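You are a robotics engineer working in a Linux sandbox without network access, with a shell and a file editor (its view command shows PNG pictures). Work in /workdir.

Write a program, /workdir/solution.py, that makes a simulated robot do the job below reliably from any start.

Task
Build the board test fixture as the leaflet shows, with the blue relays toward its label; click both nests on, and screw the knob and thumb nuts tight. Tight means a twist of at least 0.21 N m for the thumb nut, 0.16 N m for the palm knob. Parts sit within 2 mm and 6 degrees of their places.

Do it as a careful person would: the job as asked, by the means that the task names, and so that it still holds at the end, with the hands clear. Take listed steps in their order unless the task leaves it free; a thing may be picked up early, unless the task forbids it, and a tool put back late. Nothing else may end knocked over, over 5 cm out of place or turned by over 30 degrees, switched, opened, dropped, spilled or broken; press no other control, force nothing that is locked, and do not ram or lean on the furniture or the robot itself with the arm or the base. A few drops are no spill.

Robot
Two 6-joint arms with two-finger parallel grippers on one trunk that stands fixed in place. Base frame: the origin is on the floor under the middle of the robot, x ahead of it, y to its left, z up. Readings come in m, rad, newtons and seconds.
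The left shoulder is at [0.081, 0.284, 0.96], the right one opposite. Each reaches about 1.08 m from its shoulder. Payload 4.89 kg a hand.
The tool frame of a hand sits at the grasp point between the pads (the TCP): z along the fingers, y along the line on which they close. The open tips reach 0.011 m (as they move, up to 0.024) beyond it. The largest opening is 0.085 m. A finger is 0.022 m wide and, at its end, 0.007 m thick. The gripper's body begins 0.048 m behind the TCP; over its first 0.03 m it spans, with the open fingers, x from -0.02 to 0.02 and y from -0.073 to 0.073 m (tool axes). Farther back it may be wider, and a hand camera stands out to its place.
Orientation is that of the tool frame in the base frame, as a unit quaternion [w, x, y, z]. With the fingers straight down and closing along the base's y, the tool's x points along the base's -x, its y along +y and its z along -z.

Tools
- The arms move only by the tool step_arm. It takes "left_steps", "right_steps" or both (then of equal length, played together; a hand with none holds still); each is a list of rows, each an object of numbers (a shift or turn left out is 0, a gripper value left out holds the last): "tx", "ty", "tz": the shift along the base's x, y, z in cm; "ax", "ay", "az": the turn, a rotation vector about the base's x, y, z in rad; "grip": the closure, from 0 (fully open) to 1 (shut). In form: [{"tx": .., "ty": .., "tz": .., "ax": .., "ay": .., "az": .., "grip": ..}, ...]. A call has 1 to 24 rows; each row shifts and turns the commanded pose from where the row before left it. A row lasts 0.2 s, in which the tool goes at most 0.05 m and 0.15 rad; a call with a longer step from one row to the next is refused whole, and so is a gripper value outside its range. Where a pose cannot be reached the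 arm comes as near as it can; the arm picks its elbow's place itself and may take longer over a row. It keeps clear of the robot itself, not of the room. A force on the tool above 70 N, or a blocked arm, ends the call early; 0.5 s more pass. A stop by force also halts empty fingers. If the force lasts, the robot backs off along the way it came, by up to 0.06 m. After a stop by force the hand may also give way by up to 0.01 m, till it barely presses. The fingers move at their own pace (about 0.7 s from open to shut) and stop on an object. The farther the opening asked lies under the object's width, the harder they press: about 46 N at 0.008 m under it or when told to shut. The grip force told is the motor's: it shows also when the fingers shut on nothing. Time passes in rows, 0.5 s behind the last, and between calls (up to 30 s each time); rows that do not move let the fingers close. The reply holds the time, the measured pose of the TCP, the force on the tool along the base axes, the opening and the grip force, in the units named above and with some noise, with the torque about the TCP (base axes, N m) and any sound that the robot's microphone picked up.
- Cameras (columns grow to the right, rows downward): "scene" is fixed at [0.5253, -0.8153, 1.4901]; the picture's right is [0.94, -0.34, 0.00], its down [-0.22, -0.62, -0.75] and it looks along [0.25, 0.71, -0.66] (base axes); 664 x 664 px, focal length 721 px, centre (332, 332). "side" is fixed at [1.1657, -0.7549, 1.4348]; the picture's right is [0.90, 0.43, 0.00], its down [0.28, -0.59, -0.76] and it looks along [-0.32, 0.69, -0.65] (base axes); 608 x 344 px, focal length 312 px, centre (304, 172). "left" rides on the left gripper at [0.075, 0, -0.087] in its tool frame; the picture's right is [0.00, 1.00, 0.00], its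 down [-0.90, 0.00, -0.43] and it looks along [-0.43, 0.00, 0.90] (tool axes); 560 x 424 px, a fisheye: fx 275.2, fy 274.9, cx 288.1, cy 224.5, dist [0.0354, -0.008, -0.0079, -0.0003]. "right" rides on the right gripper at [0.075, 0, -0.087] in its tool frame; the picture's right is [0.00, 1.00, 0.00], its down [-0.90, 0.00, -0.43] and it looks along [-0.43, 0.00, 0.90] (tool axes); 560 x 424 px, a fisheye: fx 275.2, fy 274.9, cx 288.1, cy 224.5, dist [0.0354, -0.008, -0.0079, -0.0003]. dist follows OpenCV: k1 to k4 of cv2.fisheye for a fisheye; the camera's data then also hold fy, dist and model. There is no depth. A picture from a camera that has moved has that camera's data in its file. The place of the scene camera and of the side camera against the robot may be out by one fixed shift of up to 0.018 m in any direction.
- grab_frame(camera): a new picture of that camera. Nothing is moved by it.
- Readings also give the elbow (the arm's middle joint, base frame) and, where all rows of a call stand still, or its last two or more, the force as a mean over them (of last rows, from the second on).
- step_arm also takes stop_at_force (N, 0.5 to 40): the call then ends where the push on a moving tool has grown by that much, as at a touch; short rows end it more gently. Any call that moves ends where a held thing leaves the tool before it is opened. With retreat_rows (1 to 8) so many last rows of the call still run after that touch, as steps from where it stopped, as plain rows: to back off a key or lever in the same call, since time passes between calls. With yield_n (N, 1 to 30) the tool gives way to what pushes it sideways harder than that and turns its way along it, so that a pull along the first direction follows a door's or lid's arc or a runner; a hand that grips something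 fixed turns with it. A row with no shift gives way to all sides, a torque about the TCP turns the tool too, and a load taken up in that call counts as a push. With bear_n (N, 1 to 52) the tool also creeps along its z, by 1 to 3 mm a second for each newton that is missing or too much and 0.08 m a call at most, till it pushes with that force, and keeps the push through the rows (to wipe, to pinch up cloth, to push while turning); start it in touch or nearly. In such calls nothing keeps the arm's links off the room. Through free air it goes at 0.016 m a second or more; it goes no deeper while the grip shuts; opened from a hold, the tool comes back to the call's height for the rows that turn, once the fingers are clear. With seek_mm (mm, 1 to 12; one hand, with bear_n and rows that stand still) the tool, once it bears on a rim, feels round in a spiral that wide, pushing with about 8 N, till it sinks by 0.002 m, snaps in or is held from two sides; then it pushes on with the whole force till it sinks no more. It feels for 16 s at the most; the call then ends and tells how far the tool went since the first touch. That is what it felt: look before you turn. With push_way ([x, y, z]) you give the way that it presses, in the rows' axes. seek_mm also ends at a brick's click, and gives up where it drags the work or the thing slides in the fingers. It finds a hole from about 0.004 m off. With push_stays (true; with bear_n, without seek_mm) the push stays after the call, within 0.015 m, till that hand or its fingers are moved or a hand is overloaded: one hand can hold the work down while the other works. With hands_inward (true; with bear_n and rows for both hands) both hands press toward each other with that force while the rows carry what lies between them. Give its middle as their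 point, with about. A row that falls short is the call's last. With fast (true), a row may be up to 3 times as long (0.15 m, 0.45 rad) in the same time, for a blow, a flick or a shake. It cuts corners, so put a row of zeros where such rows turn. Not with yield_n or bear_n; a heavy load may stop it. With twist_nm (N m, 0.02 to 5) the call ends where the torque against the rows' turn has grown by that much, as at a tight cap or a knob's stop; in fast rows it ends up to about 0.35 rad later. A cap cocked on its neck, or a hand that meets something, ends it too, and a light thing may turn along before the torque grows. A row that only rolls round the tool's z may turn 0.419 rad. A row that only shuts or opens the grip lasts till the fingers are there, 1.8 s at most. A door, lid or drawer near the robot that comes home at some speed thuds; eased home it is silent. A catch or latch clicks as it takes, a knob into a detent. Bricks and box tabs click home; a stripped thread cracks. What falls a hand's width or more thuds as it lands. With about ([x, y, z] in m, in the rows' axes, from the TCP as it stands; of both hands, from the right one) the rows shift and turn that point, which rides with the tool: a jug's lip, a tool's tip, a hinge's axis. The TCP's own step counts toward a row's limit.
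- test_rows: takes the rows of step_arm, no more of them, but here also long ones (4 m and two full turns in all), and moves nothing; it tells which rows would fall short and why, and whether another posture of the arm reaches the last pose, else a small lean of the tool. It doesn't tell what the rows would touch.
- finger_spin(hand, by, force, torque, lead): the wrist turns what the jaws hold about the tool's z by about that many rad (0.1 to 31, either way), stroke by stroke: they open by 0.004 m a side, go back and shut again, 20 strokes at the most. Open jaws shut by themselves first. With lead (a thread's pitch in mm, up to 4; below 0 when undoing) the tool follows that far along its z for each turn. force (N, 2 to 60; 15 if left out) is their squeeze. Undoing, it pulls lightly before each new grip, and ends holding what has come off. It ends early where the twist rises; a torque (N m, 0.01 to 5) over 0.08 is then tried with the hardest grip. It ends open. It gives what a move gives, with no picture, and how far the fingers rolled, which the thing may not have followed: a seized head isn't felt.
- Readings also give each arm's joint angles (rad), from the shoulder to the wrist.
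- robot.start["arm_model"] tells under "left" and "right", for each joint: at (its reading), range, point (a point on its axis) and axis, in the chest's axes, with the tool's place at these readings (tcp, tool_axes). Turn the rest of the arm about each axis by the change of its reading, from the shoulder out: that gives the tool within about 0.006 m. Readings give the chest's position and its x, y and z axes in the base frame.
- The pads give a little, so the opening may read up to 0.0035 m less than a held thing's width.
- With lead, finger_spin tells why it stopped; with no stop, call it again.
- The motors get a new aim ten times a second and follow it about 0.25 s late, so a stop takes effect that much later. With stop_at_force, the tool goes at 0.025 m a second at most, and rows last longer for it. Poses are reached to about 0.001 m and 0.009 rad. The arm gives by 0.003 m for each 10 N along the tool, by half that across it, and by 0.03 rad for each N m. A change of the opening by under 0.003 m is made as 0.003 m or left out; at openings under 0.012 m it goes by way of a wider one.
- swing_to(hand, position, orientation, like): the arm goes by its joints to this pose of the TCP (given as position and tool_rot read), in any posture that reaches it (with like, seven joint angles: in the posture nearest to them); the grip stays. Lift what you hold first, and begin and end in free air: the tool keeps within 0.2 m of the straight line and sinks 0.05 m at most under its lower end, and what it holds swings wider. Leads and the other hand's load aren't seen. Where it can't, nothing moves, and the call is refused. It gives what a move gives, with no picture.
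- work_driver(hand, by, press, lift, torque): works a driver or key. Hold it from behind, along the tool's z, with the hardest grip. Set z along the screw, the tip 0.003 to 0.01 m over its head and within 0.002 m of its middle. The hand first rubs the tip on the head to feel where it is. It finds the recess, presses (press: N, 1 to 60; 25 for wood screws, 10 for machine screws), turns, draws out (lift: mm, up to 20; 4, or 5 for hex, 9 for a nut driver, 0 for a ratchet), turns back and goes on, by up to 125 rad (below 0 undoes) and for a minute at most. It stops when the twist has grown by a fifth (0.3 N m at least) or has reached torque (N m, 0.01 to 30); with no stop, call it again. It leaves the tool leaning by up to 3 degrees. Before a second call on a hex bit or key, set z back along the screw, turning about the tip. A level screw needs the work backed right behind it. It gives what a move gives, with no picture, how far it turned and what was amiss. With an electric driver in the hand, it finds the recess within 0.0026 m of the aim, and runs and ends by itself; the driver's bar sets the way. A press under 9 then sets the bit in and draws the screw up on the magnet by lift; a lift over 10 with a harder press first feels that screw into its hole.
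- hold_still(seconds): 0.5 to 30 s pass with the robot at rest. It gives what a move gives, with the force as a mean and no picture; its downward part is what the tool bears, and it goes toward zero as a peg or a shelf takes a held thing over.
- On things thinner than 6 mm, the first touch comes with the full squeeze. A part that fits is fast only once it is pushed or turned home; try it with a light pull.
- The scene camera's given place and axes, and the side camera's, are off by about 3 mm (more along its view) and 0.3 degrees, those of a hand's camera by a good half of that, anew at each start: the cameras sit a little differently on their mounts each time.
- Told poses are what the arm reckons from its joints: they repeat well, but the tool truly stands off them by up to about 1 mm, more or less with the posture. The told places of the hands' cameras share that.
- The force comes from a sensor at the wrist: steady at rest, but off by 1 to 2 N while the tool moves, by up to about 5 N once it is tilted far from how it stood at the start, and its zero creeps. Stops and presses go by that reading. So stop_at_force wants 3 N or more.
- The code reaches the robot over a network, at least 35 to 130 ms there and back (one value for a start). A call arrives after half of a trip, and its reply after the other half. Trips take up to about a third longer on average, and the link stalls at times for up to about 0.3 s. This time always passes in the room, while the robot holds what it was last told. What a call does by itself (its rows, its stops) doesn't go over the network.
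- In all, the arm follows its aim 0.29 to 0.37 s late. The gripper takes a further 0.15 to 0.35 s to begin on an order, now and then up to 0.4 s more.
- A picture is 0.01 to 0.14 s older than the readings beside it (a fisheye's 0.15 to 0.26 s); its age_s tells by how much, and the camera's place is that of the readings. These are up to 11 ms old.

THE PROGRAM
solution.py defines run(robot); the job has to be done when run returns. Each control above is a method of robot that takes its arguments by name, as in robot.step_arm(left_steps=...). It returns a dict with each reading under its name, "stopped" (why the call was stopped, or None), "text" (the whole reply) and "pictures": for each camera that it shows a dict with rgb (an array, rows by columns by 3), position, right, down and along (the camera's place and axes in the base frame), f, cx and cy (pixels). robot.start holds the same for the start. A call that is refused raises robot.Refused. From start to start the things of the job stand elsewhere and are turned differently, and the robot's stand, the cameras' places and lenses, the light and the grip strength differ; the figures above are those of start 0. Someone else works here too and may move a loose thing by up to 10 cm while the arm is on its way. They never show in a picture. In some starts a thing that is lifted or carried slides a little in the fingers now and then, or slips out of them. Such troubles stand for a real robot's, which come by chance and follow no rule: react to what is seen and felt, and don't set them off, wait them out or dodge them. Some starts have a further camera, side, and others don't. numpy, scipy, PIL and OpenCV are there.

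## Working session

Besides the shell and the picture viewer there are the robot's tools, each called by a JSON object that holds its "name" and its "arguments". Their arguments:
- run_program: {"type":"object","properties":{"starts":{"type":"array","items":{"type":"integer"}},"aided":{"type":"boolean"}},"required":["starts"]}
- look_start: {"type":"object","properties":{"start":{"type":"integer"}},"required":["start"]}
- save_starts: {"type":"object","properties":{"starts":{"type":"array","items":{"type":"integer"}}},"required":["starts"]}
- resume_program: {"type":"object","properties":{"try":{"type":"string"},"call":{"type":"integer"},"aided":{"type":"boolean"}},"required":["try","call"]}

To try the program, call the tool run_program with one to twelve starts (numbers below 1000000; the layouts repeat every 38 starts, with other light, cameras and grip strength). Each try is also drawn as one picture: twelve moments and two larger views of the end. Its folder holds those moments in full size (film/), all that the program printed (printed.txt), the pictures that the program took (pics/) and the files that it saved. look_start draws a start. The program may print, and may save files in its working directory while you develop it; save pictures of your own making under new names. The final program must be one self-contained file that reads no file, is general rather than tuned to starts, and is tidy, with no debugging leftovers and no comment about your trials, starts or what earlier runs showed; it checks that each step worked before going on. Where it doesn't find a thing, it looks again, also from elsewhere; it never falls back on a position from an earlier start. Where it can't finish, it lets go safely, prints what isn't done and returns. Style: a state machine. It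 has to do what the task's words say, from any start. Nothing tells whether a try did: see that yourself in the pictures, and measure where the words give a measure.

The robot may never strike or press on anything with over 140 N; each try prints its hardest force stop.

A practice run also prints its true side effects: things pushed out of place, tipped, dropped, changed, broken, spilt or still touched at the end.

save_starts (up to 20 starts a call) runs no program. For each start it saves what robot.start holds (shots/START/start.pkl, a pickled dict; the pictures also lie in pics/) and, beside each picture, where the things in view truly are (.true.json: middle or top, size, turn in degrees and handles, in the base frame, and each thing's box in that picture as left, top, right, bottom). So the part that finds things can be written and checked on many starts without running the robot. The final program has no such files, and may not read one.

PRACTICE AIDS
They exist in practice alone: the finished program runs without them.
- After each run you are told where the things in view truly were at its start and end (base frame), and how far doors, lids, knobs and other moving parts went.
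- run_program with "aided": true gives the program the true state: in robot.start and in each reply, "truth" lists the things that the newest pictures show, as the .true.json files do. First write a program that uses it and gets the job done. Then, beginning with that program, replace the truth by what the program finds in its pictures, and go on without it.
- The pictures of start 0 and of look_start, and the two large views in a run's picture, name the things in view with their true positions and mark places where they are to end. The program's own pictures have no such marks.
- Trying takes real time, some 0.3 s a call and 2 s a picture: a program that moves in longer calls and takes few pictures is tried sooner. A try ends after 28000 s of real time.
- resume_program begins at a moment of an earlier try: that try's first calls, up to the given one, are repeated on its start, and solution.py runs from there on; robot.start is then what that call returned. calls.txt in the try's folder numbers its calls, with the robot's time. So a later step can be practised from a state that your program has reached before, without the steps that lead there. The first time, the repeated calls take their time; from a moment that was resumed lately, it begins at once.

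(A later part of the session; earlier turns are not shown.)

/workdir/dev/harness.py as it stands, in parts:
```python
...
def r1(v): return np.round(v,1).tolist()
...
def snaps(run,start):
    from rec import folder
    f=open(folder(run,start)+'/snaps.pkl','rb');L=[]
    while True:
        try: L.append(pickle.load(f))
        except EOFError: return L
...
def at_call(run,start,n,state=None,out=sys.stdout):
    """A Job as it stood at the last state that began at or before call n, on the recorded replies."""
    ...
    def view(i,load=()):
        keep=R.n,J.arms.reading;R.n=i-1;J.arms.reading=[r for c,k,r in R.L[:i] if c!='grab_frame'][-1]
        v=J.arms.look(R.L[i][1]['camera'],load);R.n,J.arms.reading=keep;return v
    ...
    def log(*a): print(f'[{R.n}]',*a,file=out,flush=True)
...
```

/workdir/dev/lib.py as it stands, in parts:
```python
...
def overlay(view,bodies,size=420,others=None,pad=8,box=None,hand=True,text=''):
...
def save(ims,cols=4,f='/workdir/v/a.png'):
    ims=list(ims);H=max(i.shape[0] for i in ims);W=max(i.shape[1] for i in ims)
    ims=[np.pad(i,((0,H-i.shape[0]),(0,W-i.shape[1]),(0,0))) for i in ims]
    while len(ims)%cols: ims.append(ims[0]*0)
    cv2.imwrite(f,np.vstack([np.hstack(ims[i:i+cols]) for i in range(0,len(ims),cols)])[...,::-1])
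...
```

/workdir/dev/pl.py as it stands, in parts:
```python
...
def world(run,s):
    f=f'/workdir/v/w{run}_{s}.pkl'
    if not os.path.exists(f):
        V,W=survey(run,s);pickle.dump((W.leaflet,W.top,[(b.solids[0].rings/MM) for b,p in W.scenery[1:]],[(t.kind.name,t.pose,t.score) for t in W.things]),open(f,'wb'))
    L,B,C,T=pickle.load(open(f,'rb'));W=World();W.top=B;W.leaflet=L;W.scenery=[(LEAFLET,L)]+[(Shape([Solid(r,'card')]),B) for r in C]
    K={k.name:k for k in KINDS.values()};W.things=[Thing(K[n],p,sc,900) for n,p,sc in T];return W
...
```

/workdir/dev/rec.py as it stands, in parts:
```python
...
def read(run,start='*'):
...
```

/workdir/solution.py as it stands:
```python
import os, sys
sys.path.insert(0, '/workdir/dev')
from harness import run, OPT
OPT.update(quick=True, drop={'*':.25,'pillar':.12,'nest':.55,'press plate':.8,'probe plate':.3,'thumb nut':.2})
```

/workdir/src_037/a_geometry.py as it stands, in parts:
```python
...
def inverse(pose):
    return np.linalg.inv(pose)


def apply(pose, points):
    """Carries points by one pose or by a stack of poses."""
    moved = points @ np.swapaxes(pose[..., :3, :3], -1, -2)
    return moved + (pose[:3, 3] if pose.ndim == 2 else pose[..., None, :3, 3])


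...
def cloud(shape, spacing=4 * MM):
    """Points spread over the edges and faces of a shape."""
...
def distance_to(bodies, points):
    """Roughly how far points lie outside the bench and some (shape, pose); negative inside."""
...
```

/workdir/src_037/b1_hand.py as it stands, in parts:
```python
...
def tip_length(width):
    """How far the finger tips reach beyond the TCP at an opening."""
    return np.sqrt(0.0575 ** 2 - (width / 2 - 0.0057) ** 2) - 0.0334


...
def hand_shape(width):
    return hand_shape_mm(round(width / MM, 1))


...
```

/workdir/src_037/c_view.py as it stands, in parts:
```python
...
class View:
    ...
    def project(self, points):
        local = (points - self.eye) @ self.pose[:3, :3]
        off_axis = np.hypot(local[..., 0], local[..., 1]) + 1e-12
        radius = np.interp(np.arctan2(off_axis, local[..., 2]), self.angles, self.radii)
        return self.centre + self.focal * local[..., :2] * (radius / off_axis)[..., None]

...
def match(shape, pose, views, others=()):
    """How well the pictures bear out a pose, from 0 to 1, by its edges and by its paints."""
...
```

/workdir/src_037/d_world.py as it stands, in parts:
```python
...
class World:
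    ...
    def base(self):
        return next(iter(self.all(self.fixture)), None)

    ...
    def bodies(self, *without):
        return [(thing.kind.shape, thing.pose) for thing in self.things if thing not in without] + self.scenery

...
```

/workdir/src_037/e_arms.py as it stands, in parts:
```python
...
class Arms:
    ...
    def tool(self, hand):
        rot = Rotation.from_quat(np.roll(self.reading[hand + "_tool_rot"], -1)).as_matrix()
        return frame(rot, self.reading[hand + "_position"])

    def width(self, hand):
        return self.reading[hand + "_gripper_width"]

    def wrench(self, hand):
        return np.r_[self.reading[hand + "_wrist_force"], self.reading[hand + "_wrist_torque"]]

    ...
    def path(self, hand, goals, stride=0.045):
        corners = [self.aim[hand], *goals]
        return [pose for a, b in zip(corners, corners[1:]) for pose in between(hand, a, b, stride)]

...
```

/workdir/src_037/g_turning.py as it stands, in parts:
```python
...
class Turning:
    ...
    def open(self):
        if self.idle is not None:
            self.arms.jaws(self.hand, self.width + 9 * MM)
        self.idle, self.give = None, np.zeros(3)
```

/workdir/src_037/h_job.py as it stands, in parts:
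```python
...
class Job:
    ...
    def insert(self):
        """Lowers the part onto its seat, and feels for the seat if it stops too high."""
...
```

{"name": "run_program", "arguments": {"starts": [259,260,261,262,263,264,265,266,267,268,269,270], "aided": true}}

```text
start 259: the program ran to its end; ended at 1298 s after 682 calls; force stops 0; side effects: none; picture: runs/037_start259/film.png
truly, at the start (base frame, m): fixture base middle [0.851, -0.099, 0.791], turned 103.0 degrees; relay board middle [0.621, -0.068, 0.748], turned -61.0 degrees; brass pillar middle [0.948, 0.086, 0.76], turned 97.0 degrees; brass pillar middle [0.884, 0.036, 0.76], turned -10.0 degrees; brass pillar middle [0.733, 0.181, 0.76], turned -46.0 degrees; brass pillar middle [0.867, 0.307, 0.76], turned -112.0 degrees; probe plate middle [0.791, -0.307, 0.764], turned -91.0 degrees; press plate middle [0.701, -0.306, 0.769], turned -91.0 degrees; probe block middle [0.642, 0.07, 0.749], turned -84.0 degrees; spring sleeve middle [0.675, 0.158, 0.755], turned -122.0 degrees; presser pin middle [0.846, 0.042, 0.756], turned 169.0 degrees; probe block middle [0.614, 0.147, 0.749], turned -50.0 degrees; spring sleeve middle [0.715, 0.007, 0.755], turned -39.0 degrees; presser pin middle [0.623, 0.41, 0.756], turned 67.0 degrees; board nest middle [0.703, -0.089, 0.745], turned -54.0 degrees; thumb nut middle [0.849, -0.441, 0.747], turned -64.0 degrees
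truly, at the end (base frame, m): fixture base middle [0.851, -0.099, 0.791], turned 103.0 degrees; relay board middle [0.851, -0.099, 0.768], turned 103.0 degrees; brass pillar middle [0.858, -0.044, 0.77], turned 89.0 degrees; brass pillar middle [0.844, -0.154, 0.77], turned -34.0 degrees; brass pillar middle [0.821, -0.053, 0.77], turned 24.0 degrees; probe plate middle [0.851, -0.099, 0.787], turned -77.0 degrees; press plate middle [0.851, -0.099, 0.83], turned 103.0 degrees; probe block middle [0.845, -0.074, 0.79], turned -77.0 degrees; spring sleeve middle [0.834, -0.027, 0.806], turned -128.0 degrees; presser pin middle [0.856, -0.125, 0.823], turned 93.0 degrees; probe block middle [0.857, -0.124, 0.79], turned -77.0 degrees; spring sleeve middle [0.867, -0.171, 0.806], turned -45.0 degrees; presser pin middle [0.845, -0.074, 0.823], turned -65.0 degrees; board nest middle [0.857, -0.124, 0.797], turned -77.0 degrees; thumb nut middle [0.868, -0.171, 0.843], turned 163.0 degrees; board nest middle [0.845, -0.074, 0.797], turned -77.0 degrees
carry: the probe block slipped out
carry: the nest slipped out
carry: the nest slipped out
grasp: the fingers missed the nest
push: no way to get at the nest
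grasp: the left hand was held up
push: no way to get at the nest
push: no way to get at the nest
carry: the press plate slipped out
Not done: tightening the nuts

start 260: the program ran to its end; ended at 1253 s after 672 calls; force stops 0; side effects: none; picture: runs/037_start260/film.png
truly, at the start (base frame, m): fixture base middle [0.725, 0.05, 0.791], turned -90.0 degrees; relay board middle [0.524, -0.186, 0.752], turned -47.0 degrees; brass pillar middle [0.549, 0.409, 0.76], turned 167.0 degrees; brass pillar middle [0.634, 0.486, 0.76], turned -167.0 degrees; brass pillar middle [0.546, 0.232, 0.76], turned 120.0 degrees; brass pillar middle [0.627, 0.043, 0.76], turned -41.0 degrees; probe plate middle [0.764, -0.206, 0.764], turned -91.0 degrees; press plate middle [0.674, -0.205, 0.769], turned -91.0 degrees; probe block middle [0.866, 0.155, 0.749], turned 118.0 degrees; spring sleeve middle [0.836, -0.029, 0.755], turned -54.0 degrees; presser pin middle [0.657, 0.191, 0.756], turned 10.0 degrees; probe block middle [0.864, 0.057, 0.749], turned 147.0 degrees; spring sleeve middle [0.896, 0.274, 0.755], turned 139.0 degrees; presser pin middle [0.662, 0.271, 0.756], turned 78.0 degrees; board nest middle [0.796, 0.479, 0.745], turned 149.0 degrees; thumb nut middle [0.569, -0.044, 0.747], turned 36.0 degrees
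truly, at the end (base frame, m): fixture base middle [0.725, 0.05, 0.791], turned -90.0 degrees; relay board middle [0.725, 0.05, 0.768], turned -90.0 degrees; brass pillar middle [0.744, 0.102, 0.77], turned 112.0 degrees; brass pillar middle [0.706, -0.002, 0.77], turned 135.0 degrees; brass pillar middle [0.706, 0.102, 0.77], turned 166.0 degrees; brass pillar middle [0.744, -0.002, 0.77], turned -15.0 degrees; probe plate middle [0.725, 0.05, 0.787], turned -90.0 degrees; press plate middle [0.725, 0.05, 0.83], turned -90.0 degrees; probe block middle [0.725, 0.024, 0.79], turned 90.0 degrees; spring sleeve middle [0.725, -0.024, 0.806], turned -39.0 degrees; presser pin middle [0.725, 0.076, 0.823], turned 24.0 degrees; probe block middle [0.726, 0.076, 0.79], turned 90.0 degrees; spring sleeve middle [0.725, 0.124, 0.806], turned 143.0 degrees; presser pin middle [0.725, 0.024, 0.823], turned 12.0 degrees; board nest middle [0.725, 0.076, 0.797], turned 90.0 degrees; thumb nut middle [0.725, -0.024, 0.843], turned -146.0 degrees
carry: the relay board slipped out
grasp: the pillar slipped out
carry: the nest slipped out
carry: the sleeve slipped out
carry: the press plate slipped out
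grasp: the fingers missed the press plate
recover: the right hand was held up
carry: the palm knob slipped out
Not done: tightening the nuts

start 261: the program ran to its end; ended at 1366 s after 739 calls; force stops 0; side effects: none; picture: runs/037_start261/film.png
truly, at the start (base frame, m): fixture base middle [0.62, -0.052, 0.791], turned -108.0 degrees; relay board middle [0.494, -0.133, 0.748], turned -90.0 degrees; brass pillar middle [0.796, 0.195, 0.76], turned 64.0 degrees; brass pillar middle [0.764, 0.36, 0.76], turned -77.0 degrees; brass pillar middle [0.61, 0.355, 0.76], turned -65.0 degrees; brass pillar middle [0.788, 0.236, 0.76], turned -12.0 degrees; probe plate middle [0.746, -0.268, 0.764], turned -90.0 degrees; press plate middle [0.656, -0.268, 0.769], turned -90.0 degrees; probe block middle [0.782, 0.019, 0.749], turned 40.0 degrees; spring sleeve middle [0.67, 0.371, 0.755], turned 40.0 degrees; presser pin middle [0.599, 0.191, 0.756], turned -89.0 degrees; probe block middle [0.495, 0.025, 0.749], turned -160.0 degrees; spring sleeve middle [0.608, 0.146, 0.755], turned 94.0 degrees; presser pin middle [0.507, 0.162, 0.756], turned -170.0 degrees; board nest middle [0.539, 0.269, 0.745], turned 1.0 degrees; thumb nut middle [0.62, -0.508, 0.747], turned -158.0 degrees
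truly, at the end (base frame, m): fixture base middle [0.62, -0.052, 0.791], turned -108.0 degrees; relay board middle [0.62, -0.052, 0.768], turned -108.0 degrees; brass pillar middle [0.622, -0.108, 0.77], turned 85.0 degrees; brass pillar middle [0.618, 0.003, 0.77], turned -60.0 degrees; brass pillar middle [0.586, -0.096, 0.77], turned -122.0 degrees; brass pillar middle [0.654, -0.008, 0.77], turned -62.0 degrees; probe plate middle [0.62, -0.052, 0.787], turned -108.0 degrees; press plate middle [0.62, -0.052, 0.83], turned -108.0 degrees; probe block middle [0.612, -0.077, 0.79], turned 71.0 degrees; spring sleeve middle [0.597, -0.123, 0.806], turned -4.0 degrees; presser pin middle [0.628, -0.027, 0.823], turned -112.0 degrees; probe block middle [0.628, -0.027, 0.79], turned -108.0 degrees; spring sleeve middle [0.642, 0.018, 0.806], turned 155.0 degrees; presser pin middle [0.612, -0.077, 0.823], turned 137.0 degrees; board nest middle [0.628, -0.027, 0.797], turned 72.0 degrees; thumb nut middle [0.597, -0.123, 0.843], turned 72.0 degrees
carry: the probe plate slipped out
carry: the nest slipped out
carry: the sleeve slipped out
carry: the press plate slipped out
grasp: the right hand was held up
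grasp: the left hand was held up
grasp: the left hand was held up
grasp: the left hand was held up
grasp: the left hand was held up
grasp: the left hand was held up
Not done: tightening the nuts

start 262: the program ran to its end; ended at 1674 s after 834 calls; force stops 0; side effects: none; picture: runs/037_start262/film.png
truly, at the start (base frame, m): fixture base middle [0.79, -0.017, 0.791], turned -57.0 degrees; relay board middle [0.751, -0.44, 0.748], turned 2.0 degrees; brass pillar middle [0.698, 0.251, 0.771], turned 36.0 degrees; brass pillar middle [0.883, 0.35, 0.76], turned -150.0 degrees; brass pillar middle [0.632, 0.151, 0.76], turned 91.0 degrees; brass pillar middle [0.681, 0.17, 0.76], turned -45.0 degrees; probe plate middle [0.843, -0.268, 0.764], turned -81.0 degrees; press plate middle [0.754, -0.282, 0.769], turned -81.0 degrees; probe block middle [0.569, -0.094, 0.749], turned 37.0 degrees; spring sleeve middle [0.921, 0.095, 0.755], turned -150.0 degrees; presser pin middle [0.881, 0.172, 0.756], turned -141.0 degrees; probe block middle [0.618, 0.255, 0.749], turned -158.0 degrees; spring sleeve middle [0.645, 0.387, 0.755], turned 154.0 degrees; presser pin middle [0.628, 0.094, 0.756], turned 54.0 degrees; board nest middle [1.031, 0.244, 0.745], turned 161.0 degrees; thumb nut middle [0.771, -0.543, 0.747], turned 28.0 degrees
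truly, at the end (base frame, m): fixture base middle [0.79, -0.017, 0.791], turned -57.0 degrees; relay board middle [0.789, -0.017, 0.768], turned -57.0 degrees; brass pillar middle [0.802, -0.072, 0.77], turned 20.0 degrees; brass pillar middle [0.746, 0.016, 0.77], turned -56.0 degrees; probe plate middle [0.79, -0.018, 0.787], turned -57.0 degrees; press plate middle [0.79, -0.018, 0.83], turned -57.0 degrees; probe block middle [0.776, 0.004, 0.79], turned -57.0 degrees; spring sleeve middle [0.749, 0.045, 0.806], turned 161.0 degrees; presser pin middle [0.804, -0.04, 0.823], turned -170.0 degrees; probe block middle [0.804, -0.039, 0.79], turned 123.0 degrees; spring sleeve middle [0.829, -0.079, 0.806], turned -82.0 degrees; presser pin middle [0.776, 0.005, 0.823], turned 94.0 degrees; board nest middle [0.776, 0.004, 0.797], turned 123.0 degrees; thumb nut middle [0.75, 0.045, 0.843], turned -100.0 degrees; board nest middle [0.804, -0.039, 0.797], turned 123.0 degrees; thumb nut middle [0.83, -0.079, 0.843], turned -27.0 degrees
carry: the pillar slipped out
carry: the pillar slipped out
insert: the pillar does not go in
carry: the probe plate slipped out
carry: the probe block slipped out
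carry: the nest slipped out
carry: the nest slipped out
grasp: the sleeve has moved
carry: the sleeve slipped out
carry: the press plate slipped out
Not done: tightening the nuts

start 263: the program ran to its end; ended at 1380 s after 699 calls; force stops 0; side effects: none; picture: runs/037_start263/film.png
truly, at the start (base frame, m): fixture base middle [0.857, 0.039, 0.791], turned 28.0 degrees; relay board middle [0.645, -0.17, 0.752], turned -43.0 degrees; brass pillar middle [0.873, 0.357, 0.76], turned -31.0 degrees; brass pillar middle [0.689, 0.213, 0.746], turned -175.0 degrees; brass pillar middle [0.829, 0.39, 0.76], turned -104.0 degrees; brass pillar middle [0.864, 0.412, 0.76], turned 42.0 degrees; probe plate middle [0.885, -0.165, 0.764], turned -65.0 degrees; press plate middle [0.804, -0.203, 0.769], turned -65.0 degrees; probe block middle [0.664, 0.047, 0.749], turned -148.0 degrees; spring sleeve middle [0.601, 0.233, 0.755], turned -91.0 degrees; presser pin middle [1.025, 0.262, 0.756], turned 45.0 degrees; probe block middle [0.659, 0.004, 0.749], turned 93.0 degrees; spring sleeve middle [0.603, 0.065, 0.755], turned 60.0 degrees; presser pin middle [0.758, 0.413, 0.756], turned 160.0 degrees; board nest middle [0.688, 0.171, 0.745], turned 86.0 degrees; thumb nut middle [0.783, -0.475, 0.747], turned 149.0 degrees
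truly, at the end (base frame, m): fixture base middle [0.857, 0.039, 0.791], turned 28.0 degrees; relay board middle [0.857, 0.039, 0.768], turned 29.0 degrees; brass pillar middle [0.82, -0.003, 0.77], turned -56.0 degrees; brass pillar middle [0.894, 0.08, 0.77], turned 89.0 degrees; brass pillar middle [0.912, 0.047, 0.77], turned 13.0 degrees; brass pillar middle [0.802, 0.031, 0.77], turned -92.0 degrees; probe plate middle [0.857, 0.039, 0.787], turned 29.0 degrees; press plate middle [0.888, -0.034, 0.749], turned 26.0 degrees; probe block middle [0.879, 0.051, 0.79], turned -151.0 degrees; spring sleeve middle [0.922, 0.074, 0.806], turned -98.0 degrees; presser pin middle [1.025, 0.262, 0.756], turned 45.0 degrees; probe block middle [0.834, 0.026, 0.79], turned -150.0 degrees; spring sleeve middle [0.792, 0.004, 0.806], turned 76.0 degrees; presser pin middle [0.758, 0.413, 0.756], turned 160.0 degrees; board nest middle [0.834, 0.026, 0.798], turned -150.0 degrees; thumb nut middle [0.783, -0.475, 0.747], turned 149.0 degrees
carry: the relay board slipped out
carry: the pillar slipped out
carry: the pillar slipped out
carry: the probe plate slipped out
carry: the nest slipped out
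carry: the nest slipped out
carry: the press plate slipped out
grasp: the right hand was held up
grasp: the right hand was held up
grasp: the right hand was held up
grasp: the right hand was held up
grasp: the right hand was held up
grasp: the right hand was held up
grasp: the right hand was held up
grasp: the right hand was held up
grasp: the right hand was held up
grasp: the right hand was held up
grasp: the right hand was held up
grasp: the right hand was held up
grasp: the right hand was held up
grasp: the right hand was held up
grasp: the right hand was held up
Not done: press plate, presser pin, presser pin, palm knob, thumb nut, thumb nut, tightening the nuts

start 264: the program ran to its end; ended at 1222 s after 683 calls; force stops 0; side effects: none; picture: runs/037_start264/film.png
truly, at the start (base frame, m): fixture base middle [0.783, -0.037, 0.791], turned 103.0 degrees; relay board middle [0.786, -0.429, 0.748], turned -129.0 degrees; brass pillar middle [0.696, 0.144, 0.771], turned 148.0 degrees; brass pillar middle [0.709, 0.182, 0.76], turned -130.0 degrees; brass pillar middle [0.902, 0.115, 0.76], turned -2.0 degrees; brass pillar middle [0.616, 0.153, 0.76], turned -23.0 degrees; probe plate middle [0.905, -0.263, 0.764], turned -92.0 degrees; press plate middle [0.815, -0.26, 0.769], turned -92.0 degrees; probe block middle [0.947, -0.027, 0.749], turned 170.0 degrees; spring sleeve middle [0.668, 0.028, 0.755], turned -36.0 degrees; presser pin middle [0.759, 0.205, 0.756], turned 45.0 degrees; probe block middle [1.027, 0.302, 0.749], turned 146.0 degrees; spring sleeve middle [0.895, -0.055, 0.755], turned -126.0 degrees; presser pin middle [0.753, 0.314, 0.756], turned 177.0 degrees; board nest middle [0.71, 0.145, 0.745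], turned -3.0 degrees; thumb nut middle [0.666, -0.136, 0.747], turned 74.0 degrees
truly, at the end (base frame, m): fixture base middle [0.783, -0.037, 0.791], turned 103.0 degrees; relay board middle [0.783, -0.037, 0.768], turned 103.0 degrees; brass pillar middle [0.79, 0.018, 0.77], turned 124.0 degrees; brass pillar middle [0.813, -0.084, 0.77], turned -101.0 degrees; brass pillar middle [0.753, 0.009, 0.77], turned 71.0 degrees; brass pillar middle [0.776, -0.092, 0.77], turned -32.0 degrees; probe plate middle [0.783, -0.037, 0.787], turned -77.0 degrees; press plate middle [0.783, -0.037, 0.83], turned -77.0 degrees; probe block middle [0.789, -0.062, 0.79], turned 103.0 degrees; spring sleeve middle [0.766, 0.035, 0.806], turned -29.0 degrees; presser pin middle [0.778, -0.011, 0.823], turned 17.0 degrees; probe block middle [0.778, -0.011, 0.79], turned -77.0 degrees; spring sleeve middle [0.799, -0.109, 0.806], turned -121.0 degrees; presser pin middle [0.789, -0.062, 0.823], turned 174.0 degrees; board nest middle [0.777, -0.011, 0.797], turned -77.0 degrees; thumb nut middle [0.767, 0.035, 0.843], turned 21.0 degrees
carry: the relay board slipped out
carry: the pillar slipped out
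carry: the probe block slipped out
carry: the palm knob slipped out
carry: the thumb nut slipped out
carry: the thumb nut slipped out
carry: the thumb nut slipped out
Not done: tightening the nuts

start 265: the program ran to its end; ended at 2045 s after 1065 calls; force stops 0; side effects: none; picture: runs/037_start265/film.png
truly, at the start (base frame, m): fixture base middle [0.451, -0.007, 0.791], turned -171.0 degrees; relay board middle [0.518, -0.142, 0.748], turned 30.0 degrees; brass pillar middle [0.517, 0.301, 0.76], turned -134.0 degrees; brass pillar middle [0.708, 0.257, 0.76], turned 39.0 degrees; brass pillar middle [0.437, 0.099, 0.76], turned 50.0 degrees; brass pillar middle [0.715, -0.129, 0.76], turned -13.0 degrees; probe plate middle [0.634, -0.274, 0.764], turned -83.0 degrees; press plate middle [0.544, -0.285, 0.769], turned -83.0 degrees; probe block middle [0.759, 0.292, 0.749], turned -172.0 degrees; spring sleeve middle [0.447, -0.149, 0.755], turned -88.0 degrees; presser pin middle [0.58, 0.1, 0.756], turned 73.0 degrees; probe block middle [0.641, 0.053, 0.749], turned 129.0 degrees; spring sleeve middle [0.723, -0.047, 0.755], turned -27.0 degrees; presser pin middle [0.792, 0.201, 0.756], turned -144.0 degrees; board nest middle [0.453, 0.171, 0.745], turned -30.0 degrees; thumb nut middle [0.804, -0.341, 0.747], turned 42.0 degrees
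truly, at the end (base frame, m): fixture base middle [0.451, -0.007, 0.791], turned -171.0 degrees; relay board middle [0.451, -0.007, 0.768], turned -171.0 degrees; brass pillar middle [0.403, -0.034, 0.77], turned -155.0 degrees; brass pillar middle [0.5, 0.02, 0.77], turned 24.0 degrees; brass pillar middle [0.506, -0.018, 0.77], turned 38.0 degrees; brass pillar middle [0.397, 0.004, 0.77], turned 8.0 degrees; probe plate middle [0.451, -0.007, 0.787], turned -171.0 degrees; press plate middle [0.451, -0.007, 0.83], turned 9.0 degrees; probe block middle [0.426, -0.011, 0.79], turned 9.0 degrees; spring sleeve middle [0.524, 0.004, 0.806], turned 61.0 degrees; probe block middle [0.477, -0.003, 0.79], turned -171.0 degrees; spring sleeve middle [0.378, -0.019, 0.806], turned -73.0 degrees; board nest middle [0.477, -0.003, 0.797], turned 9.0 degrees; thumb nut middle [0.378, -0.019, 0.843], turned -102.0 degrees; board nest middle [0.426, -0.011, 0.797], turned -171.0 degrees; thumb nut middle [0.524, 0.004, 0.843], turned 66.0 degrees
carry: the probe plate slipped out
grasp: the right hand was held up
grasp: the right hand was held up
grasp: the left hand was held up
grasp: the left hand was held up
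grasp: the right hand was held up
grasp: the left hand was held up
grasp: the right hand was held up
grasp: the right hand was held up
grasp: the left hand was held up
grasp: the left hand was held up
grasp: the right hand was held up
grasp: the right hand was held up
grasp: the right hand was held up
carry: the probe block slipped out
set_down: the probe block slipped out
carry: the nest slipped out
carry: the sleeve slipped out
carry: the presser pin slipped out
insert: the presser pin slipped out
grasp: the presser pin has moved
grasp: the presser pin has moved
Not done: tightening the nuts

start 266: the program ran to its end; ended at 1341 s after 729 calls; force stops 0; side effects: none; picture: runs/037_start266/film.png
truly, at the start (base frame, m): fixture base middle [0.787, -0.049, 0.791], turned -16.0 degrees; relay board middle [0.826, -0.411, 0.748], turned 70.0 degrees; brass pillar middle [0.699, 0.334, 0.771], turned -49.0 degrees; brass pillar middle [0.786, 0.132, 0.76], turned -132.0 degrees; brass pillar middle [0.723, 0.098, 0.76], turned 93.0 degrees; brass pillar middle [0.638, 0.151, 0.76], turned 19.0 degrees; probe plate middle [0.961, -0.264, 0.764], turned -98.0 degrees; press plate middle [0.872, -0.251, 0.769], turned -98.0 degrees; probe block middle [0.633, 0.265, 0.749], turned 123.0 degrees; spring sleeve middle [0.759, 0.069, 0.755], turned -101.0 degrees; presser pin middle [0.816, 0.416, 0.756], turned -131.0 degrees; probe block middle [0.865, 0.432, 0.749], turned -3.0 degrees; spring sleeve middle [0.679, 0.184, 0.755], turned 175.0 degrees; presser pin middle [0.727, 0.194, 0.756], turned 142.0 degrees; board nest middle [0.71, 0.315, 0.745], turned -90.0 degrees; thumb nut middle [0.924, -0.415, 0.747], turned 111.0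 degrees
truly, at the end (base frame, m): fixture base middle [0.787, -0.049, 0.791], turned -16.0 degrees; relay board middle [0.787, -0.049, 0.768], turned -16.0 degrees; brass pillar middle [0.732, -0.053, 0.77], turned -165.0 degrees; brass pillar middle [0.742, -0.017, 0.77], turned 75.0 degrees; brass pillar middle [0.832, -0.082, 0.77], turned -6.0 degrees; probe plate middle [0.787, -0.05, 0.787], turned 164.0 degrees; press plate middle [0.787, -0.05, 0.83], turned 164.0 degrees; probe block middle [0.763, -0.043, 0.79], turned 164.0 degrees; spring sleeve middle [0.716, -0.03, 0.806], turned -107.0 degrees; presser pin middle [0.762, -0.043, 0.823], turned -165.0 degrees; probe block middle [0.813, -0.056, 0.79], turned -16.0 degrees; spring sleeve middle [0.858, -0.07, 0.806], turned 158.0 degrees; presser pin middle [0.812, -0.057, 0.823], turned 149.0 degrees; board nest middle [0.762, -0.042, 0.797], turned 164.0 degrees; thumb nut middle [0.858, -0.069, 0.843], turned -34.0 degrees; board nest middle [0.813, -0.056, 0.797], turned 164.0 degrees
carry: the relay board slipped out
carry: the probe plate slipped out
carry: the nest slipped out
carry: the nest slipped out
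carry: the press plate slipped out
carry: the presser pin slipped out
carry: the thumb nut slipped out
Not done: tightening the nuts

start 267: the program ran to its end; ended at 2655 s after 1369 calls; force stops 0; side effects: none; picture: runs/037_start267/film.png
truly, at the start (base frame, m): fixture base middle [0.657, -0.067, 0.791], turned 33.0 degrees; relay board middle [0.839, -0.039, 0.748], turned 51.0 degrees; brass pillar middle [0.647, 0.282, 0.768], turned 38.0 degrees; brass pillar middle [0.645, 0.342, 0.746], turned -87.0 degrees; brass pillar middle [0.906, 0.173, 0.76], turned 152.0 degrees; brass pillar middle [0.699, 0.328, 0.76], turned 15.0 degrees; probe plate middle [0.909, -0.282, 0.764], turned -90.0 degrees; press plate middle [0.819, -0.282, 0.769], turned -90.0 degrees; probe block middle [0.579, 0.402, 0.749], turned -114.0 degrees; spring sleeve middle [0.936, 0.313, 0.755], turned -6.0 degrees; presser pin middle [0.95, 0.263, 0.756], turned 31.0 degrees; probe block middle [0.71, 0.079, 0.749], turned -95.0 degrees; spring sleeve middle [0.92, 0.11, 0.755], turned -115.0 degrees; presser pin middle [0.611, 0.1, 0.756], turned -146.0 degrees; board nest middle [0.635, 0.296, 0.745], turned -116.0 degrees; thumb nut middle [0.697, -0.399, 0.747], turned 84.0 degrees
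truly, at the end (base frame, m): fixture base middle [0.657, -0.067, 0.791], turned 32.0 degrees; relay board middle [0.657, -0.067, 0.768], turned 32.0 degrees; brass pillar middle [0.711, -0.055, 0.77], turned -89.0 degrees; brass pillar middle [0.603, -0.079, 0.77], turned -28.0 degrees; brass pillar middle [0.623, -0.111, 0.77], turned -14.0 degrees; probe plate middle [0.657, -0.067, 0.787], turned 32.0 degrees; press plate middle [0.657, -0.067, 0.819], turned -148.0 degrees; probe block middle [0.679, -0.053, 0.79], turned -147.0 degrees; spring sleeve middle [0.72, -0.027, 0.806], turned -33.0 degrees; presser pin middle [0.635, -0.081, 0.823], turned 32.0 degrees; probe block middle [0.635, -0.081, 0.79], turned -148.0 degrees; spring sleeve middle [0.595, -0.107, 0.806], turned -121.0 degrees; presser pin middle [0.679, -0.053, 0.823], turned -161.0 degrees; board nest middle [0.635, -0.081, 0.797], turned -148.0 degrees; thumb nut middle [0.594, -0.107, 0.843], turned -41.0 degrees; board nest middle [0.679, -0.053, 0.797], turned -147.0 degrees
carry: the pillar slipped out
grasp: the pillar has moved
carry: the probe plate slipped out
carry: the probe block slipped out
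carry: the press plate slipped out
carry: the presser pin slipped out
insert: the palm knob met no seat
insert: the palm knob met no seat
insert: the palm knob met no seat
insert: the palm knob met no seat
insert: the palm knob met no seat
insert: the palm knob met no seat
insert: the palm knob met no seat
insert: the palm knob met no seat
Not done: tightening the nuts

start 268: the program ran to its end; ended at 1404 s after 748 calls; force stops 0; side effects: none; picture: runs/037_start268/film.png
truly, at the start (base frame, m): fixture base middle [0.758, -0.072, 0.791], turned -109.0 degrees; relay board middle [0.548, -0.367, 0.753], turned -156.0 degrees; brass pillar middle [0.565, 0.285, 0.76], turned -174.0 degrees; brass pillar middle [0.624, 0.279, 0.751], turned -150.0 degrees; brass pillar middle [0.89, 0.136, 0.76], turned -60.0 degrees; brass pillar middle [0.839, 0.358, 0.76], turned 51.0 degrees; probe plate middle [0.784, -0.31, 0.764], turned -96.0 degrees; press plate middle [0.694, -0.3, 0.769], turned -96.0 degrees; probe block middle [0.873, -0.023, 0.749], turned -52.0 degrees; spring sleeve middle [0.557, 0.389, 0.755], turned 97.0 degrees; presser pin middle [0.87, 0.314, 0.756], turned -89.0 degrees; probe block middle [0.641, 0.165, 0.749], turned 144.0 degrees; spring sleeve middle [0.578, 0.085, 0.755], turned 152.0 degrees; presser pin middle [0.792, 0.084, 0.756], turned -179.0 degrees; board nest middle [0.625, 0.273, 0.745], turned -125.0 degrees; thumb nut middle [0.651, -0.457, 0.747], turned -36.0 degrees
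truly, at the end (base frame, m): fixture base middle [0.758, -0.072, 0.791], turned -109.0 degrees; relay board middle [0.758, -0.072, 0.768], turned -109.0 degrees; brass pillar middle [0.757, -0.017, 0.77], turned -155.0 degrees; brass pillar middle [0.723, -0.115, 0.77], turned -4.0 degrees; probe plate middle [0.758, -0.072, 0.787], turned -109.0 degrees; press plate middle [0.758, -0.072, 0.83], turned -109.0 degrees; probe block middle [0.75, -0.096, 0.79], turned -109.0 degrees; spring sleeve middle [0.782, -0.002, 0.806], turned 63.0 degrees; presser pin middle [0.767, -0.047, 0.823], turned -50.0 degrees; probe block middle [0.767, -0.047, 0.79], turned 71.0 degrees; spring sleeve middle [0.734, -0.142, 0.806], turned 125.0 degrees; presser pin middle [0.75, -0.097, 0.823], turned -121.0 degrees; board nest middle [0.767, -0.047, 0.797], turned -109.0 degrees; thumb nut middle [0.782, -0.002, 0.843], turned 68.0 degrees; board nest middle [0.75, -0.096, 0.797], turned 71.0 degrees; thumb nut middle [0.734, -0.142, 0.843], turned -63.0 degrees
grasp: the fingers missed the probe block
carry: the probe block slipped out
carry: the nest slipped out
carry: the nest slipped out
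carry: the press plate slipped out
carry: the presser pin slipped out
carry: the presser pin slipped out
grasp: the presser pin has moved
carry: the thumb nut slipped out
carry: the thumb nut slipped out
Not done: tightening the nuts

start 269: the program ran to its end; ended at 978 s after 544 calls; force stops 0; side effects: none; picture: runs/037_start269/film.png
truly, at the start (base frame, m): fixture base middle [0.564, -0.071, 0.791], turned -55.0 degrees; relay board middle [0.55, -0.53, 0.748], turned -58.0 degrees; brass pillar middle [0.765, 0.041, 0.76], turned 167.0 degrees; brass pillar middle [0.532, 0.256, 0.768], turned -25.0 degrees; brass pillar middle [0.816, -0.007, 0.76], turned -165.0 degrees; brass pillar middle [0.602, 0.294, 0.746], turned -87.0 degrees; probe plate middle [0.749, -0.297, 0.764], turned -88.0 degrees; press plate middle [0.659, -0.3, 0.769], turned -88.0 degrees; probe block middle [0.638, 0.458, 0.749], turned 88.0 degrees; spring sleeve middle [0.584, 0.105, 0.755], turned -54.0 degrees; presser pin middle [0.518, 0.156, 0.756], turned 123.0 degrees; probe block middle [0.694, -0.071, 0.749], turned -21.0 degrees; spring sleeve middle [0.563, 0.149, 0.755], turned 56.0 degrees; presser pin middle [0.771, -0.008, 0.756], turned -60.0 degrees; board nest middle [0.514, 0.257, 0.745], turned -60.0 degrees; thumb nut middle [0.646, -0.483, 0.747], turned 8.0 degrees
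truly, at the end (base frame, m): fixture base middle [0.564, -0.071, 0.791], turned -55.0 degrees; relay board middle [0.563, -0.071, 0.768], turned -55.0 degrees; brass pillar middle [0.579, -0.125, 0.77], turned 156.0 degrees; brass pillar middle [0.518, -0.04, 0.77], turned -128.0 degrees; brass pillar middle [0.549, -0.018, 0.77], turned -174.0 degrees; probe plate middle [0.564, -0.071, 0.787], turned -55.0 degrees; press plate middle [0.564, -0.071, 0.83], turned -55.0 degrees; probe block middle [0.579, -0.093, 0.79], turned 125.0 degrees; spring sleeve middle [0.521, -0.011, 0.806], turned -49.0 degrees; presser pin middle [0.549, -0.05, 0.823], turned 120.0 degrees; probe block middle [0.55, -0.05, 0.79], turned -55.0 degrees; spring sleeve middle [0.606, -0.132, 0.806], turned 29.0 degrees; presser pin middle [0.579, -0.093, 0.823], turned -92.0 degrees; board nest middle [0.549, -0.05, 0.797], turned -55.0 degrees; thumb nut middle [0.521, -0.011, 0.843], turned -103.0 degrees; board nest middle [0.579, -0.093, 0.797], turned 125.0 degrees
carry: the nest slipped out
Not done: tightening the nuts

start 270: the program ran to its end; ended at 1148 s after 617 calls; force stops 0; side effects: none; picture: runs/037_start270/film.png
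truly, at the start (base frame, m): fixture base middle [0.837, -0.032, 0.791], turned 80.0 degrees; relay board middle [0.691, -0.184, 0.748], turned 106.0 degrees; brass pillar middle [0.718, 0.379, 0.76], turned 111.0 degrees; brass pillar middle [0.984, 0.236, 0.76], turned -152.0 degrees; brass pillar middle [0.786, 0.253, 0.771], turned 42.0 degrees; brass pillar middle [0.703, -0.059, 0.76], turned -55.0 degrees; probe plate middle [0.975, -0.309, 0.764], turned -94.0 degrees; press plate middle [0.886, -0.302, 0.769], turned -94.0 degrees; probe block middle [0.9, 0.385, 0.749], turned 82.0 degrees; spring sleeve middle [0.77, -0.167, 0.755], turned 39.0 degrees; presser pin middle [0.676, 0.249, 0.756], turned -55.0 degrees; probe block middle [0.743, 0.036, 0.749], turned 12.0 degrees; spring sleeve middle [0.739, -0.092, 0.755], turned 80.0 degrees; presser pin middle [0.962, -0.065, 0.756], turned -39.0 degrees; board nest middle [0.782, 0.268, 0.745], turned -53.0 degrees; thumb nut middle [0.738, -0.421, 0.747], turned 29.0 degrees
truly, at the end (base frame, m): fixture base middle [0.831, -0.028, 0.791], turned 84.0 degrees; relay board middle [0.831, -0.028, 0.768], turned 84.0 degrees; brass pillar middle [0.818, 0.025, 0.77], turned 138.0 degrees; brass pillar middle [0.807, -0.078, 0.77], turned -159.0 degrees; probe plate middle [0.831, -0.029, 0.787], turned -96.0 degrees; press plate middle [0.831, -0.029, 0.83], turned -96.0 degrees; probe block middle [0.834, -0.003, 0.79], turned -96.0 degrees; spring sleeve middle [0.824, -0.102, 0.806], turned 55.0 degrees; presser pin middle [0.834, -0.003, 0.823], turned -112.0 degrees; probe block middle [0.829, -0.055, 0.79], turned 84.0 degrees; spring sleeve middle [0.839, 0.045, 0.806], turned 108.0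 degrees; presser pin middle [0.829, -0.055, 0.823], turned 23.0 degrees; board nest middle [0.829, -0.055, 0.797], turned 84.0 degrees; thumb nut middle [0.839, 0.045, 0.843], turned 122.0 degrees; board nest middle [0.834, -0.003, 0.797], turned 83.0 degrees; thumb nut middle [0.823, -0.102, 0.843], turned -172.0 degrees
carry: the nest slipped out
carry: the palm knob slipped out
screw: the fixture has moved
Not done: tightening the nuts
```

```bash
cd /workdir && for d in runs/037_*; do mv $d/pics $d/keep; done; N=120 python3 dev/lg.py 37:263 | cut -c1-125| awk '/press plate/{f=1} f' | grep -v "SETBACK the .* held up" | head -16; cat > dev/held.py <<'E'
"""held.py RUN:START...: where grasps were held up."""
import sys;sys.path.insert(0,'/workdir/dev')
from harness import *
import re
for a in sys.argv[1:]:
    run,st=map(int,a.split(':'));print('==',a)
    ns=[int(m[1]) for l in open(f'/workdir/runs/{run:03d}_start{st}/log.txt') if (m:=re.match(r'\[(\d+)\] grasp SETBACK .* held up',l))]
    for n in ns[:int(os.environ.get('N',4))]:
        J=at_call(run,st,n-1,'grasp');P=J.plan;R=J.arms.robot;J.arms.reading=R.L[n][2];t=J.arms.tool(P.hand)
        H=cloud(hand_shape(P.opening));d=distance_to(J.world.bodies(),apply(t,H));k=np.argmin(d)
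        cam=apply(t,np.array([[.075,0,-.087],[.09,0,-.1],[0,0,-.12],[0,0,-.2]]))
        print(n,J.kind.name,P.hand[0],f'w{P.grip.width*1e3:.0f}/{P.opening*1e3:.0f} up',t[2,:3].round(2),'off',r1(gap(P.pick,t)[:3]*1e3),'near',r1(d[k]*1e3),r1(H[k]*1e3),'cam',np.round(distance_to(J.world.bodies(),cam)*1e3),'F',R.L[n][2][P.hand+'_wrist_force'],(R.L[n][2]['stopped'] or '')[30:60])
E
python3 dev/held.py 37:263 37:261 37:265
```

```text
[503] grasp press plate [803.7, -202.8, 769.8] up1.00 s0.96 r c1.0 lean10/10 g6/6 err(-0,0,1;0/0) 
[512]   DROP press plate [890.6, -28.1, 877.0]
[517] follow > choose  [([887.9, -32.5, 749.4], 0.95)]
[522] grasp press plate [887.7, -33.9, 750.1] up1.00 s0.96 r c10.9 lean11/10 g2/6 err(-0,0,1;1/0) 
[534] grasp press plate [887.8, -33.3, 749.7] up1.00 s0.91 r c14.4 lean6/5 g2/6 RELAY err(-0,1,1;0/0) 
[546] grasp press plate [887.8, -33.4, 750.2] up1.00 s0.93 r c16.2 lean6/5 g2/6 RELAY err(-0,1,1;1/0) 
[558] grasp press plate [887.8, -33.7, 749.8] up1.00 s0.93 r c16.9 lean11/10 g2/6 err(-0,0,1;0/0) 
[571] grasp press plate [888.0, -33.5, 750.0] up1.00 s0.93 r c20.2 lean6/5 g2/6 RELAY err(0,0,1;1/0) 
[583] grasp press plate [887.9, -33.3, 749.9] up1.00 s0.93 r c22.3 lean6/5 g2/6 RELAY err(-0,1,1;1/0) 
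[595] grasp press plate [887.8, -33.4, 750.3] up1.00 s0.93 r c24.2 lean6/5 g2/6 RELAY err(-0,1,1;1/0) 
[607] grasp press plate [887.8, -33.7, 750.6] up1.00 s0.92 r c26.1 lean6/5 g2/6 RELAY err(-0,0,2;1/0) 
[619] grasp press plate [887.9, -33.4, 750.4] up1.00 s0.92 r c26.9 lean11/10 g2/6 err(-0,1,1;1/0) 
[631] grasp press plate [888.0, -33.5, 749.4] up1.00 s0.92 r c30.5 lean6/5 g2/6 RELAY err(-0,0,0;0/0) 
[643] grasp press plate [887.7, -33.6, 750.1] up1.00 s0.92 r c30.9 lean11/10 g2/6 err(-0,0,1;0/0) 
[656] grasp press plate [887.8, -33.7, 749.7] up1.00 s0.92 r c32.9 lean11/10 g2/6 err(-0,0,1;0/0) 
[668] grasp press plate [887.7, -33.5, 750.3] up1.00 s0.92 r c36.2 lean6/5 g2/6 RELAY err(-0,1,1;1/0) 
== 37:263
527 press plate r w40/43 up [-0.17  0.06 -0.98] off [-0.0, -0.1, 5.6] near 1.6 [8.0, 28.2, 21.9] cam [ 54.  55.  88. 126.] F [-0.7, -1.1, 3.0]  the force on the tool changed
539 press plate r w40/43 up [-0.09  0.07 -0.99] off [0.2, -0.2, 5.8] near 1.2 [8.0, 28.2, 21.9] cam [ 55.  61.  89. 127.] F [-0.4, -0.6, 3.1]  the force on the tool changed
551 press plate r w40/43 up [-0.08  0.06 -0.99] off [0.1, -0.3, 5.9] near 1.4 [8.0, 28.2, 21.9] cam [ 56.  61.  88. 127.] F [-0.7, -1.1, 3.3]  the force on the tool changed
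563 press plate r w40/43 up [-0.17  0.06 -0.98] off [0.3, -0.3, 5.8] near 2.0 [8.0, 28.2, 21.9] cam [ 54.  56.  88. 126.] F [-0.9, -0.9, 4.5]  the force on the tool changed
== 37:261
468 press plate r w40/45 up [-0.   -0.07 -1.  ] off [0.6, -0.2, 5.3] near 2.0 [8.0, 22.6, 21.6] cam [117. 130. 151. 230.] F [-0.5, 0.6, 0.5]  the force on the tool changed
479 press plate l w40/43 up [-0.01  0.   -1.  ] off [1.4, -0.0, 9.0] near 2.1 [8.0, -21.6, 21.9] cam [119. 132. 153. 233.] F [0.0, -0.2, 1.8] the force on the tool changed 
493 press plate l w40/43 up [ 0.08  0.01 -1.  ] off [0.4, 1.2, 7.9] near 1.7 [-8.0, -21.6, 21.9] cam [ 64.  74.  87. 129.] F [0.1, 0.5, 1.0] the force on the tool changed 
505 press plate l w40/43 up [-0.08 -0.01 -1.  ] off [-0.0, -0.6, 6.1] near 2.0 [8.0, 21.6, 21.9] cam [113. 125. 153. 232.] F [-0.4, -0.2, 1.6] the force on the tool changed 
== 37:265
194 probe plate r w58/66 up [ 0.    0.01 -1.  ] off [0.2, -0.4, 6.8] near 3.3 [11.0, 39.7, 13.8] cam [ 72.  85.  94. 124.] F [0.3, -1.2, 1.5]  the force on the tool changed
212 probe plate r w58/63 up [-0.    0.01 -1.  ] off [0.3, 0.1, 7.6] near 2.3 [11.0, 38.2, 14.6] cam [ 72.  81. 100. 125.] F [-0.4, -1.0, 2.8]  the force on the tool changed
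232 probe plate l w58/63 up [ 0. -0. -1.] off [1.0, -0.2, 8.1] near 2.6 [-8.0, -31.6, 18.0] cam [116. 129. 149. 229.] F [0.3, 0.3, 1.5] the force on the tool changed 
252 probe plate l w58/66 up [ 0.  0. -1.] off [0.1, -0.2, 7.5] near 3.3 [-11.0, -39.7, 7.8] cam [116. 129. 148. 228.] F [0.7, -0.4, 1.6] the force on the tool changed 
```

```bash
cd /workdir && cat > /tmp/a.py <<'E'
import sys;sys.path.insert(0,'dev')
from harness import *
ims=[]
for st,n in((263,527),(261,468),(265,194)):
    J=at_call(37,st,n-1,'grasp');v=J.view(n-1);P=J.plan;J.arms.reading=J.arms.robot.L[n][2];t=J.arms.tool(P.hand)
    v.riders=v.riders[:1]
    im=overlay(v,J.world.bodies()[:len(J.world.things)],520,box=(60,40,520,400),text=f'{st}:{n}')
    for s in(1,-1):
        q=apply(t,np.array([[x,s*(P.opening/2+y),tip_length(P.opening)] for x,y in((-.011,0),(.011,0),(.011,.007),(-.011,.007))]))
        cv2.polylines(im,[np.int32((v.project(q)-(60,40))*520/460)],True,(0,255,0));print(st,r1(q[:,2]*1e3))
    ims.append(im)
save(ims,3)
E
python3 /tmp/a.py
```

```text
263 [754.2, 750.4, 750.9, 754.7]
263 [751.6, 747.7, 747.3, 751.1]
261 [747.8, 747.8, 747.3, 747.4]
261 [751.0, 750.9, 751.4, 751.5]
265 [751.0, 751.1, 751.1, 751.1]
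265 [750.5, 750.5, 750.5, 750.5]
```

View /workdir/v/a.png

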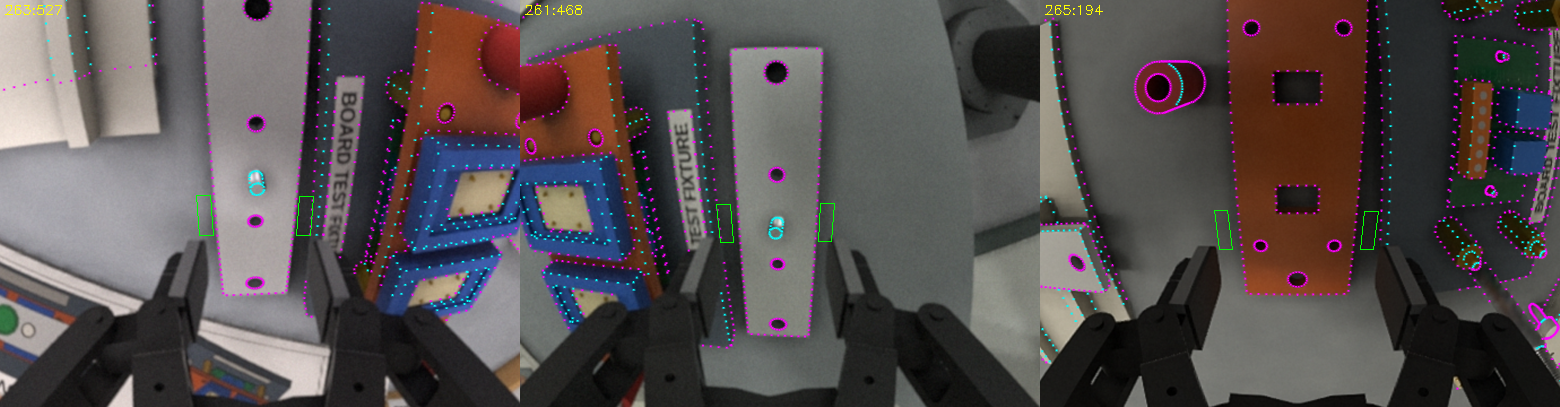

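```bash
cd /workdir && cat > /tmp/a.py <<'E'
import sys;sys.path.insert(0,'/workdir/dev')
from harness import *
import re
for st in(265,261,263):
    run=37;print('==',st);S=snaps(run,st);L=read(run,st)
    for a,b in [(a,b) for a,b in zip(S,S[1:]) if a['state']=='grasp' and a['kind'] in('probe plate','press plate') and a['part'][1][2,3]<.745][:14 if st!=263 else 3]:
        n=[i for i in range(a['n']+1,b['n']+1) if L[i][1].get('stop_at_force')==6][0]
        J=at_call(run,st,n-1,'grasp');P=J.plan;J.arms.reading=L[n][2];t=J.arms.tool(P.hand);w=L[n-2][2][P.hand+'_gripper_width'];B=J.world.base.pose
        E=apply(inverse(t)@B,np.array([[x,y,.017] for x in np.arange(-.095,.095,.001) for y in(-.05,.05)]))
        E=E[np.abs(E[:,0])<.011];E=E[np.argmin(np.abs(E[:,1]))] if len(E) else np.zeros(3)
        Q=apply(inverse(t)@J.part.pose,np.array([0,0,.008]))
        tr=[(x['centre'],x['tilt']) for x in L[n][2]['truth'] if x['name']==a['kind']]
        print(n,b['state'][:5],P.hand[0],'edge: behind pad face %.1f above tip %.1f'%((abs(E[1])-w/2)*1e3,(tip_length(w)-E[2])*1e3),'dw %.1f'%((J.arms.width(P.hand)-w)*1e3),'dT',(t[:3,:3].T@(J.arms.wrench(P.hand)[3:]-L[n-2][2][P.hand+'_wrist_torque']))[0].round(2)*np.sign(E[1]),'dF',round(J.arms.wrench(P.hand)[2]-L[n-2][2][P.hand+'_wrist_force'][2],1),tr)
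E
python3 /tmp/a.py
```

```text
== 265
194 recov r edge: behind pad face 10.1 above tip 6.4 dw 0.0 dT -0.14 dF 0.5 [([0.473, -0.094, 0.744], 0)]
212 recov r edge: behind pad face 9.0 above tip 6.6 dw 0.0 dT -0.03 dF 1.2 [([0.473, -0.094, 0.744], 0)]
232 recov l edge: behind pad face 9.9 above tip 6.3 dw 0.3 dT -0.09 dF 1.0 [([0.473, -0.094, 0.744], 0)]
252 recov l edge: behind pad face 10.1 above tip 6.1 dw 0.0 dT -0.03 dF 1.3 [([0.473, -0.094, 0.744], 0)]
270 recov r edge: behind pad face 8.1 above tip 6.9 dw 0.0 dT -0.06 dF 0.6 [([0.473, -0.094, 0.744], 0)]
290 recov l edge: behind pad face 9.0 above tip 6.3 dw 0.0 dT -0.06 dF 0.5 [([0.473, -0.094, 0.744], 0)]
308 recov r edge: behind pad face 9.1 above tip 6.7 dw 0.0 dT -0.06 dF 1.7 [([0.473, -0.094, 0.744], 0)]
326 recov r edge: behind pad face 9.2 above tip 6.5 dw 0.3 dT 0.01 dF 1.0 [([0.473, -0.094, 0.744], 0)]
346 recov l edge: behind pad face 9.9 above tip 6.2 dw 0.3 dT 0.03 dF 1.1 [([0.473, -0.094, 0.744], 0)]
366 recov l edge: behind pad face 10.0 above tip 6.0 dw 0.0 dT -0.1 dF 1.4 [([0.473, -0.094, 0.744], 0)]
384 recov r edge: behind pad face 9.5 above tip -0.3 dw 0.0 dT -0.08 dF 0.5 [([0.473, -0.094, 0.744], 0)]
402 recov r edge: behind pad face 9.9 above tip 0.3 dw 0.0 dT -0.0 dF 0.0 [([0.473, -0.094, 0.744], 0)]
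420 recov r edge: behind pad face 7.9 above tip 7.0 dw 0.0 dT -0.01 dF 0.5 [([0.473, -0.094, 0.744], 0)]
455 set_d r edge: behind pad face 21.3 above tip 11.6 dw 0.0 dT -0.03 dF -0.6 [([0.51, -0.098, 0.744], 0)]
== 261
218 carry r edge: behind pad face -35.1 above tip 16.0 dw 0.0 dT -0.0 dF -0.5 [([0.771, -0.5, 0.744], 0)]
468 recov r edge: behind pad face 9.6 above tip 5.4 dw 0.0 dT 0.03 dF 0.8 [([0.543, -0.022, 0.749], 0)]
479 recov l edge: behind pad face 10.0 above tip 6.0 dw 0.0 dT -0.02 dF 1.1 [([0.543, -0.022, 0.749], 0)]
493 recov l edge: behind pad face 10.7 above tip 4.8 dw 0.0 dT 0.03 dF 0.1 [([0.543, -0.022, 0.749], 0)]
505 recov l edge: behind pad face 10.3 above tip 4.8 dw 0.0 dT -0.09 dF 0.8 [([0.543, -0.022, 0.749], 0)]
517 recov l edge: behind pad face 10.8 above tip 4.7 dw 0.0 dT 0.02 dF 0.6 [([0.543, -0.022, 0.749], 0)]
529 recov l edge: behind pad face 10.7 above tip 6.2 dw 0.0 dT -0.07 dF 1.2 [([0.543, -0.022, 0.749], 0)]
552 carry r edge: behind pad face 26.4 above tip 13.3 dw 0.0 dT -0.06 dF -0.1 [([0.523, -0.015, 0.749], 0)]
== 263
296 carry l edge: behind pad face -35.2 above tip 16.0 dw 0.0 dT 0.0 dF 0.3 [([0.673, -0.068, 0.744], 0)]
527 recov r edge: behind pad face 8.5 above tip 6.4 dw 0.0 dT -0.06 dF 0.6 [([0.888, -0.034, 0.749], 0)]
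539 recov r edge: behind pad face 7.8 above tip 6.3 dw 0.0 dT -0.07 dF 1.1 [([0.888, -0.034, 0.749], 0)]
```

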